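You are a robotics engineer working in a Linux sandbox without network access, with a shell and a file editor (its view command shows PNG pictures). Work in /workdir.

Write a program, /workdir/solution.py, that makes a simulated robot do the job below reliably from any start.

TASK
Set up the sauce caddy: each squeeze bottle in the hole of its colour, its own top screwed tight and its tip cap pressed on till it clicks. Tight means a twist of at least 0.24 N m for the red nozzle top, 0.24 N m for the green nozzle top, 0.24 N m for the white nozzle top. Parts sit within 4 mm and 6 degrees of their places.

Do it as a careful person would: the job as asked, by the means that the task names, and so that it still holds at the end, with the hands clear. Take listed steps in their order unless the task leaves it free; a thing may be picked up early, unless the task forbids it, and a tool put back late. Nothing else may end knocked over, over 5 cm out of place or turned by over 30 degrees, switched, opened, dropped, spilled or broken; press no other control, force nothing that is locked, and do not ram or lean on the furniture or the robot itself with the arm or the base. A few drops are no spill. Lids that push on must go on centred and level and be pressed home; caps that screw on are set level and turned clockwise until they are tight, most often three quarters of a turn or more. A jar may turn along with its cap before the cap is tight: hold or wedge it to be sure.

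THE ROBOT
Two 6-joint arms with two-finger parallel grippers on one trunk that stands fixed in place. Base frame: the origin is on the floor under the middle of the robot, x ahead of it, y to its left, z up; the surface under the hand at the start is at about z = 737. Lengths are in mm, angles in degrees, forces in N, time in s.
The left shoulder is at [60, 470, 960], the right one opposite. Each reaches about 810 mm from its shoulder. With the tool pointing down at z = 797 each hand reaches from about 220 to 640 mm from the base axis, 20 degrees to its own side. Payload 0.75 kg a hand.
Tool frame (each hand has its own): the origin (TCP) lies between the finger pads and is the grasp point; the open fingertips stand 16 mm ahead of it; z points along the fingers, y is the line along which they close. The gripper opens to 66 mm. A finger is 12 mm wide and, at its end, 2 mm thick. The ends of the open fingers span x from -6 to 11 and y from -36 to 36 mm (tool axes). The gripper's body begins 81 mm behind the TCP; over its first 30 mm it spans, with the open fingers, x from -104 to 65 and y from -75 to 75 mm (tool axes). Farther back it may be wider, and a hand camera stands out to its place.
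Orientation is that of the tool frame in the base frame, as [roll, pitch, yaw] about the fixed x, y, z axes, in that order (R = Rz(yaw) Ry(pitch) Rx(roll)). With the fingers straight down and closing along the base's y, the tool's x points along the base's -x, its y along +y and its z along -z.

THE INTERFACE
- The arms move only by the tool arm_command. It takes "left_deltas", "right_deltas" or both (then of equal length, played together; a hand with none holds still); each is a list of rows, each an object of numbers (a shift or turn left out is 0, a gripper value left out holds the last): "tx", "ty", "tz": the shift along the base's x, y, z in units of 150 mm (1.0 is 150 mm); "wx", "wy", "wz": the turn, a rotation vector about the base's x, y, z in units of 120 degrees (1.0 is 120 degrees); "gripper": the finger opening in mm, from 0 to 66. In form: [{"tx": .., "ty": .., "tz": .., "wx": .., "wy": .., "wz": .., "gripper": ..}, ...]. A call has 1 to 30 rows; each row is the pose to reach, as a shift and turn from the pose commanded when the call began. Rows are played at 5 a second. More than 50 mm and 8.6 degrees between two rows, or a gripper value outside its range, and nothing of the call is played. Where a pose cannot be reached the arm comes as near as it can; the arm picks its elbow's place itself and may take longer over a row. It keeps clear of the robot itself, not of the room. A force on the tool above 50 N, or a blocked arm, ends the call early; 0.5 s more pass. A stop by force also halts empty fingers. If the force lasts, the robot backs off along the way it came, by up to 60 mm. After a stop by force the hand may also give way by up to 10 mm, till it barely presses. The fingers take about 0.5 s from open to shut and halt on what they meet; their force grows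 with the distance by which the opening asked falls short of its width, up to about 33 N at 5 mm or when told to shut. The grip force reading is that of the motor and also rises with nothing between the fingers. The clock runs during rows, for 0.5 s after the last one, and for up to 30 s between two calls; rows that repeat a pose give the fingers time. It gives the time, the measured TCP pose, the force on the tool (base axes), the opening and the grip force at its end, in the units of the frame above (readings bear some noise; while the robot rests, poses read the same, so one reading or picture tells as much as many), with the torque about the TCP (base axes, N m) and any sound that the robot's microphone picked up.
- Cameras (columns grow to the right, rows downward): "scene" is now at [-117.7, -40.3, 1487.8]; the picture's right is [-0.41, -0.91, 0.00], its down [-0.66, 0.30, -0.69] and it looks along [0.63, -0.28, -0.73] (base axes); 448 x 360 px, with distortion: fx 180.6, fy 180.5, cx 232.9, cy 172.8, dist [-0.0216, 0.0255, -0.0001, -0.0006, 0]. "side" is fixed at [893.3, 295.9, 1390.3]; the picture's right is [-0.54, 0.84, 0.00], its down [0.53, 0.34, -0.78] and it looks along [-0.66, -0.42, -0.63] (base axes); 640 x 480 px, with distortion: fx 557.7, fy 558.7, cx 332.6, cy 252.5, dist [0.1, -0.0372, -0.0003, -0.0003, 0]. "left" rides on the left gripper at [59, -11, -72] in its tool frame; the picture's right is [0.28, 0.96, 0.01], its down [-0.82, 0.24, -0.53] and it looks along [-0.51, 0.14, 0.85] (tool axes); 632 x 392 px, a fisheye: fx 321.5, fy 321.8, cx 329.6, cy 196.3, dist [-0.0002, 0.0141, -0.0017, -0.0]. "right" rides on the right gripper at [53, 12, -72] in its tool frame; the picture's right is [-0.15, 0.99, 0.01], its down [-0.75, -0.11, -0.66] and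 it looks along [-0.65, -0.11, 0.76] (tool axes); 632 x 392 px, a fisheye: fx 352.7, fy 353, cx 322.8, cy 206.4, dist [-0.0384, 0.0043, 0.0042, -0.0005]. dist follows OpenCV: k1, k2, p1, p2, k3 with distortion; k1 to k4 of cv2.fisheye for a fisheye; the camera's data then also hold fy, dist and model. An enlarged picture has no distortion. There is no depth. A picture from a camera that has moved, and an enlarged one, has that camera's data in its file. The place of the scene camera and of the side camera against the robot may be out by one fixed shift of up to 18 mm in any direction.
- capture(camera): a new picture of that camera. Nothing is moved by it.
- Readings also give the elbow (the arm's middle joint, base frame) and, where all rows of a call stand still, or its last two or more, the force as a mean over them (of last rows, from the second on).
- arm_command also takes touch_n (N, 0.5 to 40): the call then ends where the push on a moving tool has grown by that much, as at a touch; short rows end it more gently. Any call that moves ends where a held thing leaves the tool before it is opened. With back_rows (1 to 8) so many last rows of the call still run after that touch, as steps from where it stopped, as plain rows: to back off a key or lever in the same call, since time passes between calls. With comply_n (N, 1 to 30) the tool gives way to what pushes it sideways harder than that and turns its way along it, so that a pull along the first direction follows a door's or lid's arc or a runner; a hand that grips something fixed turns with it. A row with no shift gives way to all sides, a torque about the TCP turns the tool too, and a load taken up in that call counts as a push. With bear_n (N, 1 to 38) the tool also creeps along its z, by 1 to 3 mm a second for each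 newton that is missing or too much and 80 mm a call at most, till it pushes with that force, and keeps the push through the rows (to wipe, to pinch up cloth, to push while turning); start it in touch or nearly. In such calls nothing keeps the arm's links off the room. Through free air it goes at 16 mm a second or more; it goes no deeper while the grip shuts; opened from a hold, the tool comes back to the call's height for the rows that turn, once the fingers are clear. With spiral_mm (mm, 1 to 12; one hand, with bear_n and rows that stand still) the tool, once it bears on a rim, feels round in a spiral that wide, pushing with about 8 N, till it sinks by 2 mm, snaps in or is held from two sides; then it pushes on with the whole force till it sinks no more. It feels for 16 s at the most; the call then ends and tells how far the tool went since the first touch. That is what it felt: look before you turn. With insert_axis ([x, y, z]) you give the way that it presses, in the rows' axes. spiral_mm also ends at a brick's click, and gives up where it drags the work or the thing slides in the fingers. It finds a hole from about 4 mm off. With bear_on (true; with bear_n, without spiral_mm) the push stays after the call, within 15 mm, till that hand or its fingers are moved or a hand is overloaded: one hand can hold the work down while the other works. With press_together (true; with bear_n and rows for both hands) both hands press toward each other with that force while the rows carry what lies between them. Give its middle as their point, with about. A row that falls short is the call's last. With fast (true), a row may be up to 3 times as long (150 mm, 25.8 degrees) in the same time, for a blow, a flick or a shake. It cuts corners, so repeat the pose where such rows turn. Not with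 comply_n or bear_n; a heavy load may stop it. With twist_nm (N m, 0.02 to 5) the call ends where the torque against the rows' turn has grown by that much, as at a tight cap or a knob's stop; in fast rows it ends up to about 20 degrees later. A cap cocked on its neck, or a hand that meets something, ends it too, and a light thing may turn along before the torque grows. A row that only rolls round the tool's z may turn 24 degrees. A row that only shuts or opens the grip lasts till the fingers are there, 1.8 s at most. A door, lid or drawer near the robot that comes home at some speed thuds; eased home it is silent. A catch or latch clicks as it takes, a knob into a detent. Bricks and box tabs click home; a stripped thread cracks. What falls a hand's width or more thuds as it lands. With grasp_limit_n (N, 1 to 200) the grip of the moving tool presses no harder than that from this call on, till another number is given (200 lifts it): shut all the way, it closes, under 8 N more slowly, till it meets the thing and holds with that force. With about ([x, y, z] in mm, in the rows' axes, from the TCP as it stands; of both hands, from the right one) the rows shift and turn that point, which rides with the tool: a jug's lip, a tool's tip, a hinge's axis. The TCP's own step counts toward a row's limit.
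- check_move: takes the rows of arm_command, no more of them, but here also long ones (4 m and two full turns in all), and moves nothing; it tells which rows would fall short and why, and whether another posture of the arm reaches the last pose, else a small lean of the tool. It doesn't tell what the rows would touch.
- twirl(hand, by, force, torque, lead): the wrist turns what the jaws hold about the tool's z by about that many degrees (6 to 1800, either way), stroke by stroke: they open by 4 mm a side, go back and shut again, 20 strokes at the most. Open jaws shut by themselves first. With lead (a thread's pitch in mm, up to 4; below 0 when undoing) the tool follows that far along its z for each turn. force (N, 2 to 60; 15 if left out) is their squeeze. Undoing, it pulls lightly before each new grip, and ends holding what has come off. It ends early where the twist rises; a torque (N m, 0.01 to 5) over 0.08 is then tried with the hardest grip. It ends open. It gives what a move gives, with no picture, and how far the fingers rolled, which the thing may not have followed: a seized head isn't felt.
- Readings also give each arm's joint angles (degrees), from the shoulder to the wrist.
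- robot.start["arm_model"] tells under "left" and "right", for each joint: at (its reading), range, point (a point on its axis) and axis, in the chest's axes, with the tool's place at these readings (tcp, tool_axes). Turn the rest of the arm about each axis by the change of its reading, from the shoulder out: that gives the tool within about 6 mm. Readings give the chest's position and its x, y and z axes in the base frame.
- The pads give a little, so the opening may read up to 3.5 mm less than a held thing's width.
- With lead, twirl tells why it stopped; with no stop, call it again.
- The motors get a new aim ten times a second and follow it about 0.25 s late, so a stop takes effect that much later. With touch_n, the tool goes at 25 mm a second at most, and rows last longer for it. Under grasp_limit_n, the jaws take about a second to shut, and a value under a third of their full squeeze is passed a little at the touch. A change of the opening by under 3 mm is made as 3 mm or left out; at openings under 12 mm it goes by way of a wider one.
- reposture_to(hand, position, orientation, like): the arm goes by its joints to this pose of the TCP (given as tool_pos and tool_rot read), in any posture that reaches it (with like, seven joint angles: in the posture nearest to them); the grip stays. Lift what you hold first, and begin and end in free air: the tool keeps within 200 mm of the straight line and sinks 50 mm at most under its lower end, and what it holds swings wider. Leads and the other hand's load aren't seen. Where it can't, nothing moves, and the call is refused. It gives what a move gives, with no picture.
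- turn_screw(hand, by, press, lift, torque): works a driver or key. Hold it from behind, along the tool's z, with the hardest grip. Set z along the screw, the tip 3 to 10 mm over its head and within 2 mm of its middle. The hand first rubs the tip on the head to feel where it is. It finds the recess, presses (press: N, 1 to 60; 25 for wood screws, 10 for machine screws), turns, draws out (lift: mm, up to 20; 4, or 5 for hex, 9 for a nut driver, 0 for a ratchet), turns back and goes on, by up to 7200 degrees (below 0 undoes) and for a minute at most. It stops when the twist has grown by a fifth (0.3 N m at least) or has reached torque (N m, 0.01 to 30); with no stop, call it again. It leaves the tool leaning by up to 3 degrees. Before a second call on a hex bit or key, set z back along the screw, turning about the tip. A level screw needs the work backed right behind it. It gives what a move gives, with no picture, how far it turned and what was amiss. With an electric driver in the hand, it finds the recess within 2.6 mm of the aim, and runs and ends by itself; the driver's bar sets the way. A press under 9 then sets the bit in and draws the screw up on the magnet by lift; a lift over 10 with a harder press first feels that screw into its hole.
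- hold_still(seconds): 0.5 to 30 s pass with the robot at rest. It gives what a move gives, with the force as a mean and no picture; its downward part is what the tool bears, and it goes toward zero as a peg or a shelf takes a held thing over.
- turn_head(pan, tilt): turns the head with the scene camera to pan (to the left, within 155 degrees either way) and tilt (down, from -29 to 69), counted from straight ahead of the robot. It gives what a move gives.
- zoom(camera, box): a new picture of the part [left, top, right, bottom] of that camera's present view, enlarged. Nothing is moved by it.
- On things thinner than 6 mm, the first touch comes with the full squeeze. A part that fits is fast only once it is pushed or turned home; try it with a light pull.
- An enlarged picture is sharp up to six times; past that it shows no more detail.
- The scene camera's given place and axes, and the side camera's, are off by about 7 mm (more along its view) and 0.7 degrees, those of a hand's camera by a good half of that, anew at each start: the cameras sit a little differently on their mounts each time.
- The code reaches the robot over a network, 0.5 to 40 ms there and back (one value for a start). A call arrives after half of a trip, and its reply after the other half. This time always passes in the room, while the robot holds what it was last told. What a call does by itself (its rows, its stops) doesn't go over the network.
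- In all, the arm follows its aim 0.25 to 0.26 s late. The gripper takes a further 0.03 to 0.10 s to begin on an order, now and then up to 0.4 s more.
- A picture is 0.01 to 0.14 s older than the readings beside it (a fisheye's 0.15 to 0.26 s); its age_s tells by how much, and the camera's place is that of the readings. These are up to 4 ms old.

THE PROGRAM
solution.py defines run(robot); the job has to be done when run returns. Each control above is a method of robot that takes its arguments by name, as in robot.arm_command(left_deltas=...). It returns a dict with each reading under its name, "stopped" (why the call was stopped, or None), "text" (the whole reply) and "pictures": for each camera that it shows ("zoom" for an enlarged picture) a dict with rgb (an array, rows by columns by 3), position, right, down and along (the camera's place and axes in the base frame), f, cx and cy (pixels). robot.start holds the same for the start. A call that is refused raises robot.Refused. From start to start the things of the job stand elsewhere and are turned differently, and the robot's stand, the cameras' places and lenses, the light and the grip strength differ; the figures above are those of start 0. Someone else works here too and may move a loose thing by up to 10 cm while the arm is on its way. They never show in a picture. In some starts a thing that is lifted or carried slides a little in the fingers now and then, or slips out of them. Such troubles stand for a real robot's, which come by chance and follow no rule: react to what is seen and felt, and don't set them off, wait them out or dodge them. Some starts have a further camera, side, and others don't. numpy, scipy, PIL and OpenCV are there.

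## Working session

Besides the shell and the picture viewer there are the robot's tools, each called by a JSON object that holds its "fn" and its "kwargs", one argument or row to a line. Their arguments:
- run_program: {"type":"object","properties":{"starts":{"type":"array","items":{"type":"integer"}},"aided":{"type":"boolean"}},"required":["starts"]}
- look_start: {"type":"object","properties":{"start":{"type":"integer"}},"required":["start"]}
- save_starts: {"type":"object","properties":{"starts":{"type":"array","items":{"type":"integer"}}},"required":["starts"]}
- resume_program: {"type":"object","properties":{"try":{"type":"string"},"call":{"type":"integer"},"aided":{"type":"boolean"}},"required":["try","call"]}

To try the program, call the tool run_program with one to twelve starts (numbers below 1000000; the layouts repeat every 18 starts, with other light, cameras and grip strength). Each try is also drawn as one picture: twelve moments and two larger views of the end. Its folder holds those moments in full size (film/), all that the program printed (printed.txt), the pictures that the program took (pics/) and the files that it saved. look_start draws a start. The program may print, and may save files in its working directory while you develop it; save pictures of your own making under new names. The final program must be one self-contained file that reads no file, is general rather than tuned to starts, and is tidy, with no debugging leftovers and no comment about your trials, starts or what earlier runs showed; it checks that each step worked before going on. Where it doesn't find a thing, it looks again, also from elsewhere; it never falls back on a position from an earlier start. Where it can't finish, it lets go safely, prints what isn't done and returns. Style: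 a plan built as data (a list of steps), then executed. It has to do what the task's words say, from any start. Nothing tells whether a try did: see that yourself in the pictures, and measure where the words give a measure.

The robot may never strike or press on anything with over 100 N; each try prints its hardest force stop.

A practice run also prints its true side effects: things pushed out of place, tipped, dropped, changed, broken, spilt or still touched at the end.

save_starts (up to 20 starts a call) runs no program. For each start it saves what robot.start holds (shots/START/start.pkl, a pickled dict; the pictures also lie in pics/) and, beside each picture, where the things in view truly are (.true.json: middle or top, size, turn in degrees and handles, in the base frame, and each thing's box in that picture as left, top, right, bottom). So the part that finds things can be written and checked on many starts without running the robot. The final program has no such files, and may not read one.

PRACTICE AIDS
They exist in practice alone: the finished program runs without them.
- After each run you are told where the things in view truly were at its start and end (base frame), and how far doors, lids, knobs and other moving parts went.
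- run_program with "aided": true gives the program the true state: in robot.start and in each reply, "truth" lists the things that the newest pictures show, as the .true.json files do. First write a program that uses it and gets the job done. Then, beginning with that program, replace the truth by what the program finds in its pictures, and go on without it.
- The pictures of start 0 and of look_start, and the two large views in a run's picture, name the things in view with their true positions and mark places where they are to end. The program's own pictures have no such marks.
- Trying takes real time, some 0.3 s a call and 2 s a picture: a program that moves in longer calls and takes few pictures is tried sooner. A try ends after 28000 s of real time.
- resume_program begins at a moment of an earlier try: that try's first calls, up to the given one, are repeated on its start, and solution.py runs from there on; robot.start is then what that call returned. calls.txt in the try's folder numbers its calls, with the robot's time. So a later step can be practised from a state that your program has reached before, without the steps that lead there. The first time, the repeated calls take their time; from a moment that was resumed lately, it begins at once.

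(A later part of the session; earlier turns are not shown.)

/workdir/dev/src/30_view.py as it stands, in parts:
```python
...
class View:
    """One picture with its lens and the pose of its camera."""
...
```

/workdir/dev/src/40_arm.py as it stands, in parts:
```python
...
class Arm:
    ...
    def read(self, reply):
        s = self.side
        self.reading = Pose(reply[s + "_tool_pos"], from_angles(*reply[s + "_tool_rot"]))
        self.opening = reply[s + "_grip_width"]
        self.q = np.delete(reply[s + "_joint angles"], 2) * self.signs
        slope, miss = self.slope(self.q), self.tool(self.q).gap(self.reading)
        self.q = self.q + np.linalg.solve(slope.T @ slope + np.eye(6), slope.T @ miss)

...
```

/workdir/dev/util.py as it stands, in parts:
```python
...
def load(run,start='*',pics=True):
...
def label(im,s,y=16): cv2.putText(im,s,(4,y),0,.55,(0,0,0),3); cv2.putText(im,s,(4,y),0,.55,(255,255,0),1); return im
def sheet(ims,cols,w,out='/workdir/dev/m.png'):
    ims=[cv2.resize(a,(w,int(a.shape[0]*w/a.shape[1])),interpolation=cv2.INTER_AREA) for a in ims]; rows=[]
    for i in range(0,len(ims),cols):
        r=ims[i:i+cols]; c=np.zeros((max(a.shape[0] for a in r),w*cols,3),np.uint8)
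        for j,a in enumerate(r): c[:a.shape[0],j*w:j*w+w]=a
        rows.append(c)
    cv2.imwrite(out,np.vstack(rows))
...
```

{"fn": "run_program", "kwargs": {
  "starts": [20,22,23,24,26,27,30,31,32,33,34,35],
  "aided": true
}}

```text
start 20: the program ran to its end; ended at 10 s after 10 calls; force stops 0; side effects: none; picture: runs/023_start20/film.png
truly, at the start (base frame, mm): wooden sauce caddy middle [522.0, 67.0, 792.0], turned -75.0 degrees; red squeeze bottle middle [306.0, 217.0, 825.0], turned -26.0 degrees; green squeeze bottle middle [317.0, 90.0, 825.0], turned -19.0 degrees; white squeeze bottle middle [512.0, 408.0, 825.0], turned 81.0 degrees; red nozzle top middle [360.0, -93.0, 782.0], turned 86.0 degrees; red tip cap middle [370.0, -283.0, 766.0], turned -129.0 degrees; green nozzle top middle [355.0, -16.0, 782.0], turned 112.0 degrees; green tip cap middle [550.0, -124.0, 766.0], turned 104.0 degrees; white nozzle top middle [567.0, -294.0, 782.0], turned 47.0 degrees; white tip cap middle [578.0, -162.0, 766.0], turned 96.0 degrees; yellow drying board middle [447.0, 93.0, 754.0], turned -87.0 degrees
truly, at the end (base frame, mm): wooden sauce caddy middle [522.0, 67.0, 792.0], turned -75.0 degrees; red squeeze bottle middle [306.0, 217.0, 825.0], turned -26.0 degrees; green squeeze bottle middle [317.0, 90.0, 825.0], turned -19.0 degrees; white squeeze bottle middle [512.0, 408.0, 825.0], turned 81.0 degrees; red nozzle top middle [360.0, -93.0, 782.0], turned 86.0 degrees; red tip cap middle [370.0, -283.0, 766.0], turned -129.0 degrees; green nozzle top middle [355.0, -16.0, 782.0], turned 112.0 degrees; green tip cap middle [550.0, -124.0, 766.0], turned 104.0 degrees; white nozzle top middle [567.0, -294.0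, 782.0], turned 47.0 degrees; white tip cap middle [578.0, -162.0, 766.0], turned 96.0 degrees

start 22: the program ran to its end; ended at 11 s after 10 calls; force stops 0; side effects: none; picture: runs/023_start22/film.png
truly, at the start (base frame, mm): wooden sauce caddy middle [453.0, 301.0, 776.0], turned -72.0 degrees; red squeeze bottle middle [318.0, 264.0, 809.0], turned 78.0 degrees; green squeeze bottle middle [238.0, 263.0, 809.0], turned -121.0 degrees; white squeeze bottle middle [307.0, 153.0, 809.0], turned -131.0 degrees; red nozzle top middle [301.0, 22.0, 767.0], turned 93.0 degrees; red tip cap middle [606.0, -274.0, 750.0], turned -74.0 degrees; green nozzle top middle [385.0, -238.0, 767.0], turned -41.0 degrees; green tip cap middle [344.0, -218.0, 750.0], turned 87.0 degrees; white nozzle top middle [577.0, -127.0, 767.0], turned -153.0 degrees; white tip cap middle [305.0, -90.0, 750.0], turned -92.0 degrees; yellow drying board middle [418.0, 55.0, 738.0], turned -80.0 degrees; sauce caddy leaflet middle [708.0, 105.0, 866.0], turned -84.0 degrees
truly, at the end (base frame, mm): wooden sauce caddy middle [453.0, 301.0, 776.0], turned -72.0 degrees; red squeeze bottle middle [318.0, 264.0, 809.0], turned 78.0 degrees; green squeeze bottle middle [238.0, 263.0, 809.0], turned -121.0 degrees; white squeeze bottle middle [307.0, 153.0, 809.0], turned -131.0 degrees; red nozzle top middle [301.0, 22.0, 767.0], turned 93.0 degrees; red tip cap middle [606.0, -274.0, 750.0], turned -74.0 degrees; green nozzle top middle [385.0, -238.0, 767.0], turned -41.0 degrees; green tip cap middle [344.0, -218.0, 750.0], turned 87.0 degrees; white nozzle top middle [577.0, -127.0, 767.0], turned -153.0 degrees; white tip cap middle [305.0, -90.0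, 750.0], turned -92.0 degrees

start 23: the program ran to its end; ended at 9 s after 11 calls; force stops 0; side effects: none; picture: runs/023_start23/film.png
truly, at the start (base frame, mm): wooden sauce caddy middle [537.0, 62.0, 782.0], turned -58.0 degrees; red squeeze bottle middle [509.0, 282.0, 815.0], turned 155.0 degrees; green squeeze bottle middle [312.0, 218.0, 815.0], turned -120.0 degrees; white squeeze bottle middle [368.0, 137.0, 815.0], turned 25.0 degrees; red nozzle top middle [420.0, -152.0, 772.0], turned 1.0 degrees; red tip cap middle [358.0, -44.0, 756.0], turned 168.0 degrees; green nozzle top middle [508.0, -262.0, 772.0], turned -116.0 degrees; green tip cap middle [687.0, -239.0, 756.0], turned -105.0 degrees; white nozzle top middle [407.0, 46.0, 772.0], turned -170.0 degrees; white tip cap middle [672.0, -205.0, 756.0], turned -139.0 degrees; yellow drying board middle [486.0, 52.0, 744.0], turned -77.0 degrees
truly, at the end (base frame, mm): wooden sauce caddy middle [537.0, 62.0, 782.0], turned -58.0 degrees; red squeeze bottle middle [509.0, 282.0, 815.0], turned 155.0 degrees; green squeeze bottle middle [312.0, 218.0, 815.0], turned -120.0 degrees; white squeeze bottle middle [368.0, 137.0, 815.0], turned 25.0 degrees; red nozzle top middle [420.0, -152.0, 772.0], turned 1.0 degrees; red tip cap middle [358.0, -44.0, 756.0], turned 168.0 degrees; green nozzle top middle [508.0, -262.0, 772.0], turned -116.0 degrees; green tip cap middle [687.0, -239.0, 756.0], turned -105.0 degrees; white nozzle top middle [407.0, 46.0, 772.0], turned -170.0 degrees; white tip cap middle [672.0, -205.0, 756.0], turned -139.0 degrees

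start 24: the program ran to its end; ended at 10 s after 10 calls; force stops 0; side effects: none; picture: runs/023_start24/film.png
truly, at the start (base frame, mm): wooden sauce caddy middle [485.0, 50.0, 784.0], turned -70.0 degrees; red squeeze bottle middle [299.0, 123.0, 817.0], turned 175.0 degrees; green squeeze bottle middle [342.0, -80.0, 817.0], turned -143.0 degrees; white squeeze bottle middle [274.0, 412.0, 817.0], turned 65.0 degrees; red nozzle top middle [479.0, -282.0, 774.0], turned -71.0 degrees; red tip cap middle [629.0, -244.0, 758.0], turned 51.0 degrees; green nozzle top middle [432.0, -89.0, 774.0], turned 12.0 degrees; green tip cap middle [349.0, -172.0, 758.0], turned -15.0 degrees; white nozzle top middle [592.0, -132.0, 774.0], turned 101.0 degrees; white tip cap middle [426.0, -216.0, 758.0], turned -129.0 degrees; yellow drying board middle [416.0, 52.0, 746.0], turned -75.0 degrees
truly, at the end (base frame, mm): wooden sauce caddy middle [485.0, 50.0, 784.0], turned -70.0 degrees; red squeeze bottle middle [299.0, 123.0, 817.0], turned 175.0 degrees; green squeeze bottle middle [342.0, -80.0, 817.0], turned -143.0 degrees; white squeeze bottle middle [274.0, 412.0, 817.0], turned 65.0 degrees; red nozzle top middle [479.0, -282.0, 774.0], turned -71.0 degrees; red tip cap middle [629.0, -244.0, 758.0], turned 51.0 degrees; green nozzle top middle [432.0, -89.0, 774.0], turned 12.0 degrees; green tip cap middle [349.0, -172.0, 758.0], turned -15.0 degrees; white nozzle top middle [592.0, -132.0, 774.0], turned 101.0 degrees; white tip cap middle [426.0, -216.0, 758.0], turned -129.0 degrees

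start 26: the program ran to its end; ended at 11 s after 10 calls; force stops 0; side effects: none; picture: runs/023_start26/film.png
truly, at the start (base frame, mm): wooden sauce caddy middle [501.0, 45.0, 783.0], turned -94.0 degrees; red squeeze bottle middle [321.0, 226.0, 816.0], turned 90.0 degrees; green squeeze bottle middle [387.0, 314.0, 816.0], turned -123.0 degrees; white squeeze bottle middle [353.0, 392.0, 816.0], turned -141.0 degrees; red nozzle top middle [306.0, -30.0, 773.0], turned -25.0 degrees; red tip cap middle [525.0, -140.0, 757.0], turned -144.0 degrees; green nozzle top middle [463.0, -195.0, 773.0], turned 0.0 degrees; green tip cap middle [540.0, -203.0, 757.0], turned 164.0 degrees; white nozzle top middle [292.0, 84.0, 773.0], turned 124.0 degrees; white tip cap middle [492.0, -287.0, 757.0], turned 106.0 degrees; yellow drying board middle [412.0, 69.0, 745.0], turned -89.0 degrees
truly, at the end (base frame, mm): wooden sauce caddy middle [501.0, 45.0, 783.0], turned -94.0 degrees; red squeeze bottle middle [321.0, 226.0, 816.0], turned 90.0 degrees; green squeeze bottle middle [387.0, 314.0, 816.0], turned -123.0 degrees; white squeeze bottle middle [353.0, 392.0, 816.0], turned -141.0 degrees; red nozzle top middle [306.0, -30.0, 773.0], turned -25.0 degrees; red tip cap middle [525.0, -140.0, 757.0], turned -144.0 degrees; green nozzle top middle [463.0, -195.0, 773.0], turned 0.0 degrees; green tip cap middle [540.0, -203.0, 757.0], turned 164.0 degrees; white nozzle top middle [292.0, 84.0, 773.0], turned 124.0 degrees; white tip cap middle [492.0, -287.0, 757.0], turned 106.0 degrees

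start 27: the program ran to its end; ended at 11 s after 10 calls; force stops 0; side effects: none; picture: runs/023_start27/film.png
truly, at the start (base frame, mm): wooden sauce caddy middle [506.0, 67.0, 778.0], turned 91.0 degrees; red squeeze bottle middle [471.0, 459.0, 811.0], turned -159.0 degrees; green squeeze bottle middle [576.0, 327.0, 811.0], turned -51.0 degrees; white squeeze bottle middle [384.0, 180.0, 811.0], turned 55.0 degrees; red nozzle top middle [327.0, -104.0, 768.0], turned -77.0 degrees; red tip cap middle [362.0, 23.0, 752.0], turned -18.0 degrees; green nozzle top middle [407.0, -301.0, 768.0], turned 77.0 degrees; green tip cap middle [339.0, -264.0, 752.0], turned -102.0 degrees; white nozzle top middle [375.0, 65.0, 768.0], turned 8.0 degrees; white tip cap middle [547.0, -263.0, 752.0], turned -73.0 degrees; yellow drying board middle [450.0, 102.0, 740.0], turned -89.0 degrees; sauce caddy leaflet middle [744.0, 178.0, 867.0], turned -94.0 degrees
truly, at the end (base frame, mm): wooden sauce caddy middle [506.0, 67.0, 778.0], turned 91.0 degrees; red squeeze bottle middle [471.0, 459.0, 811.0], turned -159.0 degrees; green squeeze bottle middle [576.0, 327.0, 811.0], turned -51.0 degrees; white squeeze bottle middle [384.0, 180.0, 811.0], turned 55.0 degrees; red nozzle top middle [327.0, -104.0, 768.0], turned -77.0 degrees; red tip cap middle [362.0, 23.0, 752.0], turned -18.0 degrees; green nozzle top middle [407.0, -301.0, 768.0], turned 77.0 degrees; green tip cap middle [339.0, -264.0, 752.0], turned -102.0 degrees; white nozzle top middle [375.0, 65.0, 768.0], turned 8.0 degrees; white tip cap middle [547.0, -263.0, 752.0], turned -73.0 degrees

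start 30: the program ran to its end; ended at 11 s after 10 calls; force stops 0; side effects: none; picture: runs/023_start30/film.png
truly, at the start (base frame, mm): wooden sauce caddy middle [528.0, 75.0, 776.0], turned -77.0 degrees; red squeeze bottle middle [360.0, 171.0, 809.0], turned 30.0 degrees; green squeeze bottle middle [492.0, 341.0, 809.0], turned -10.0 degrees; white squeeze bottle middle [328.0, 365.0, 809.0], turned -141.0 degrees; red nozzle top middle [318.0, 39.0, 767.0], turned -155.0 degrees; red tip cap middle [337.0, -12.0, 750.0], turned -44.0 degrees; green nozzle top middle [358.0, -103.0, 767.0], turned 118.0 degrees; green tip cap middle [465.0, -250.0, 750.0], turned -106.0 degrees; white nozzle top middle [401.0, -193.0, 767.0], turned -179.0 degrees; white tip cap middle [578.0, -224.0, 750.0], turned 9.0 degrees; yellow drying board middle [439.0, 76.0, 738.0], turned -83.0 degrees
truly, at the end (base frame, mm): wooden sauce caddy middle [528.0, 75.0, 776.0], turned -77.0 degrees; red squeeze bottle middle [360.0, 171.0, 809.0], turned 30.0 degrees; green squeeze bottle middle [492.0, 341.0, 809.0], turned -10.0 degrees; white squeeze bottle middle [328.0, 365.0, 809.0], turned -141.0 degrees; red nozzle top middle [318.0, 39.0, 767.0], turned -155.0 degrees; red tip cap middle [337.0, -12.0, 750.0], turned -44.0 degrees; green nozzle top middle [358.0, -103.0, 767.0], turned 118.0 degrees; green tip cap middle [465.0, -250.0, 750.0], turned -106.0 degrees; white nozzle top middle [401.0, -193.0, 767.0], turned -179.0 degrees; white tip cap middle [578.0, -224.0, 750.0], turned 9.0 degrees

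start 31: the program ran to its end; ended at 9 s after 10 calls; force stops 0; side effects: none; picture: runs/023_start31/film.png
truly, at the start (base frame, mm): wooden sauce caddy middle [557.0, 0.0, 776.0], turned -109.0 degrees; red squeeze bottle middle [646.0, 223.0, 809.0], turned 160.0 degrees; green squeeze bottle middle [356.0, 38.0, 809.0], turned 29.0 degrees; white squeeze bottle middle [401.0, 334.0, 809.0], turned 166.0 degrees; red nozzle top middle [471.0, -223.0, 767.0], turned -167.0 degrees; red tip cap middle [470.0, -304.0, 750.0], turned 33.0 degrees; green nozzle top middle [552.0, -376.0, 767.0], turned 168.0 degrees; green tip cap middle [544.0, -191.0, 750.0], turned -31.0 degrees; white nozzle top middle [366.0, -84.0, 767.0], turned -44.0 degrees; white tip cap middle [513.0, -313.0, 750.0], turned -133.0 degrees; yellow drying board middle [486.0, 15.0, 738.0], turned -98.0 degrees
truly, at the end (base frame, mm): wooden sauce caddy middle [557.0, 0.0, 776.0], turned -109.0 degrees; red squeeze bottle middle [646.0, 223.0, 809.0], turned 160.0 degrees; green squeeze bottle middle [356.0, 38.0, 809.0], turned 29.0 degrees; white squeeze bottle middle [401.0, 334.0, 809.0], turned 166.0 degrees; red nozzle top middle [471.0, -223.0, 767.0], turned -167.0 degrees; red tip cap middle [470.0, -304.0, 750.0], turned 33.0 degrees; green nozzle top middle [552.0, -376.0, 767.0], turned 168.0 degrees; green tip cap middle [544.0, -191.0, 750.0], turned -31.0 degrees; white nozzle top middle [366.0, -84.0, 767.0], turned -44.0 degrees; white tip cap middle [513.0, -313.0, 750.0], turned -133.0 degrees

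start 32: the program ran to its end; ended at 9 s after 10 calls; force stops 0; side effects: none; picture: runs/023_start32/film.png
truly, at the start (base frame, mm): wooden sauce caddy middle [533.0, -21.0, 773.0], turned 108.0 degrees; red squeeze bottle middle [343.0, 221.0, 806.0], turned 30.0 degrees; green squeeze bottle middle [378.0, 324.0, 806.0], turned 163.0 degrees; white squeeze bottle middle [464.0, 240.0, 806.0], turned -165.0 degrees; red nozzle top middle [373.0, 101.0, 764.0], turned -111.0 degrees; red tip cap middle [548.0, -296.0, 747.0], turned 160.0 degrees; green nozzle top middle [446.0, -265.0, 764.0], turned -41.0 degrees; green tip cap middle [625.0, -316.0, 747.0], turned 34.0 degrees; white nozzle top middle [441.0, -25.0, 764.0], turned 149.0 degrees; white tip cap middle [328.0, -68.0, 747.0], turned 55.0 degrees; yellow drying board middle [456.0, 24.0, 735.0], turned -79.0 degrees
truly, at the end (base frame, mm): wooden sauce caddy middle [533.0, -21.0, 773.0], turned 108.0 degrees; red squeeze bottle middle [343.0, 221.0, 806.0], turned 30.0 degrees; green squeeze bottle middle [378.0, 324.0, 806.0], turned 163.0 degrees; white squeeze bottle middle [464.0, 240.0, 806.0], turned -165.0 degrees; red nozzle top middle [373.0, 101.0, 764.0], turned -111.0 degrees; red tip cap middle [548.0, -296.0, 747.0], turned 160.0 degrees; green nozzle top middle [446.0, -265.0, 764.0], turned -41.0 degrees; green tip cap middle [625.0, -316.0, 747.0], turned 34.0 degrees; white nozzle top middle [441.0, -25.0, 764.0], turned 149.0 degrees; white tip cap middle [328.0, -68.0, 747.0], turned 55.0 degrees

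start 33: the program ran to its end; ended at 11 s after 10 calls; force stops 0; side effects: none; picture: runs/023_start33/film.png
truly, at the start (base frame, mm): wooden sauce caddy middle [512.0, -155.0, 782.0], turned -98.0 degrees; red squeeze bottle middle [480.0, 181.0, 815.0], turned -6.0 degrees; green squeeze bottle middle [575.0, 83.0, 815.0], turned 66.0 degrees; white squeeze bottle middle [372.0, 118.0, 815.0], turned 128.0 degrees; red nozzle top middle [257.0, -399.0, 773.0], turned -101.0 degrees; red tip cap middle [495.0, -424.0, 756.0], turned 32.0 degrees; green nozzle top middle [328.0, -43.0, 773.0], turned 7.0 degrees; green tip cap middle [394.0, -286.0, 756.0], turned -31.0 degrees; white nozzle top middle [334.0, -172.0, 773.0], turned -137.0 degrees; white tip cap middle [243.0, -336.0, 756.0], turned -109.0 degrees; yellow drying board middle [428.0, -117.0, 744.0], turned -102.0 degrees; sauce caddy leaflet middle [691.0, -230.0, 872.0], turned -101.0 degrees
truly, at the end (base frame, mm): wooden sauce caddy middle [512.0, -155.0, 782.0], turned -98.0 degrees; red squeeze bottle middle [480.0, 181.0, 815.0], turned -6.0 degrees; green squeeze bottle middle [575.0, 83.0, 815.0], turned 66.0 degrees; white squeeze bottle middle [372.0, 118.0, 815.0], turned 128.0 degrees; red nozzle top middle [257.0, -399.0, 773.0], turned -101.0 degrees; red tip cap middle [495.0, -424.0, 756.0], turned 32.0 degrees; green nozzle top middle [328.0, -43.0, 773.0], turned 7.0 degrees; green tip cap middle [394.0, -286.0, 756.0], turned -31.0 degrees; white nozzle top middle [334.0, -172.0, 773.0], turned -137.0 degrees; white tip cap middle [243.0, -336.0, 756.0], turned -109.0 degrees

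start 34: the program ran to its end; ended at 10 s after 10 calls; force stops 0; side effects: none; picture: runs/023_start34/film.png
truly, at the start (base frame, mm): wooden sauce caddy middle [493.0, 61.0, 779.0], turned -71.0 degrees; red squeeze bottle middle [309.0, 399.0, 812.0], turned 23.0 degrees; green squeeze bottle middle [293.0, 238.0, 812.0], turned 177.0 degrees; white squeeze bottle middle [323.0, 154.0, 812.0], turned 154.0 degrees; red nozzle top middle [528.0, -222.0, 770.0], turned -157.0 degrees; red tip cap middle [315.0, -94.0, 753.0], turned -28.0 degrees; green nozzle top middle [328.0, 59.0, 770.0], turned -71.0 degrees; green tip cap middle [581.0, -291.0, 753.0], turned 167.0 degrees; white nozzle top middle [552.0, -145.0, 770.0], turned -144.0 degrees; white tip cap middle [624.0, -195.0, 743.0], turned -148.0 degrees; yellow drying board middle [434.0, 76.0, 741.0], turned -86.0 degrees
truly, at the end (base frame, mm): wooden sauce caddy middle [493.0, 61.0, 779.0], turned -71.0 degrees; red squeeze bottle middle [309.0, 399.0, 812.0], turned 23.0 degrees; green squeeze bottle middle [293.0, 238.0, 812.0], turned 177.0 degrees; white squeeze bottle middle [323.0, 154.0, 812.0], turned 154.0 degrees; red nozzle top middle [528.0, -222.0, 770.0], turned -157.0 degrees; red tip cap middle [315.0, -94.0, 753.0], turned -28.0 degrees; green nozzle top middle [328.0, 59.0, 770.0], turned -71.0 degrees; green tip cap middle [581.0, -291.0, 753.0], turned 167.0 degrees; white nozzle top middle [552.0, -145.0, 770.0], turned -144.0 degrees; white tip cap middle [624.0, -195.0, 743.0], turned -148.0 degrees

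start 35: the program ran to its end; ended at 10 s after 10 calls; force stops 0; side effects: none; picture: runs/023_start35/film.png
truly, at the start (base frame, mm): wooden sauce caddy middle [513.0, -151.0, 779.0], turned -100.0 degrees; red squeeze bottle middle [518.0, 111.0, 812.0], turned -179.0 degrees; green squeeze bottle middle [517.0, 268.0, 812.0], turned 151.0 degrees; white squeeze bottle middle [364.0, -44.0, 812.0], turned 146.0 degrees; red nozzle top middle [391.0, -161.0, 770.0], turned -160.0 degrees; red tip cap middle [232.0, -340.0, 753.0], turned 154.0 degrees; green nozzle top middle [490.0, -392.0, 770.0], turned -125.0 degrees; green tip cap middle [326.0, -332.0, 753.0], turned 168.0 degrees; white nozzle top middle [251.0, -426.0, 770.0], turned 176.0 degrees; white tip cap middle [276.0, -363.0, 753.0], turned 130.0 degrees; yellow drying board middle [431.0, -124.0, 741.0], turned -104.0 degrees; sauce caddy leaflet middle [748.0, -219.0, 869.0], turned -94.0 degrees
truly, at the end (base frame, mm): wooden sauce caddy middle [513.0, -151.0, 779.0], turned -100.0 degrees; red squeeze bottle middle [518.0, 111.0, 812.0], turned -179.0 degrees; green squeeze bottle middle [517.0, 268.0, 812.0], turned 151.0 degrees; white squeeze bottle middle [364.0, -44.0, 812.0], turned 146.0 degrees; red nozzle top middle [391.0, -161.0, 770.0], turned -160.0 degrees; red tip cap middle [232.0, -340.0, 753.0], turned 154.0 degrees; green nozzle top middle [490.0, -392.0, 770.0], turned -125.0 degrees; green tip cap middle [326.0, -332.0, 753.0], turned 168.0 degrees; white nozzle top middle [251.0, -426.0, 770.0], turned 176.0 degrees; white tip cap middle [276.0, -363.0, 753.0], turned 130.0 degrees
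```

```bash
ls /workdir/runs | tail -13
```

```text
022_start0
023_start20
023_start22
023_start23
023_start24
023_start26
023_start27
023_start30
023_start31
023_start32
023_start33
023_start34
023_start35
```

```bash
cd /workdir
cat > dev/s1.py <<'E'
exec(open('dev/util.py').read())
def mosaic(tiles):
    f,size,c=900.,(1500,660),np.array([750,310.]); tot=np.zeros((size[1],size[0],3),np.float32); ws=np.zeros((size[1],size[0],1),np.float32)+1e-6
    for v in tiles:
        M=np.c_[np.diag(f/v.focal),c-v.centre*f/v.focal]; w=np.outer(np.hanning(v.size[1]),np.hanning(v.size[0])).astype(np.float32)**2+1e-4
        w=cv2.warpAffine(w,M,size)[...,None]; tot+=w*cv2.warpAffine(v.rgb,M,size,flags=cv2.INTER_CUBIC,borderMode=cv2.BORDER_REPLICATE); ws+=w
    return View(dict(rgb=(tot/ws).astype(np.uint8),f=f,cx=c[0],cy=c[1]),tiles[0].pose)
ims=[]
for s in[20,22,23,24,26,27,30,31,32,33,34,35]:
    L=load(23,s); v=mosaic([View(r['pictures']['zoom']) for n,kw,r in L if n=='zoom']); ims.append(label(v.rgb[...,::-1].copy(),str(s)))
sheet(ims,2,750)
E
python3 dev/s1.py
```

```text
(no output)
```

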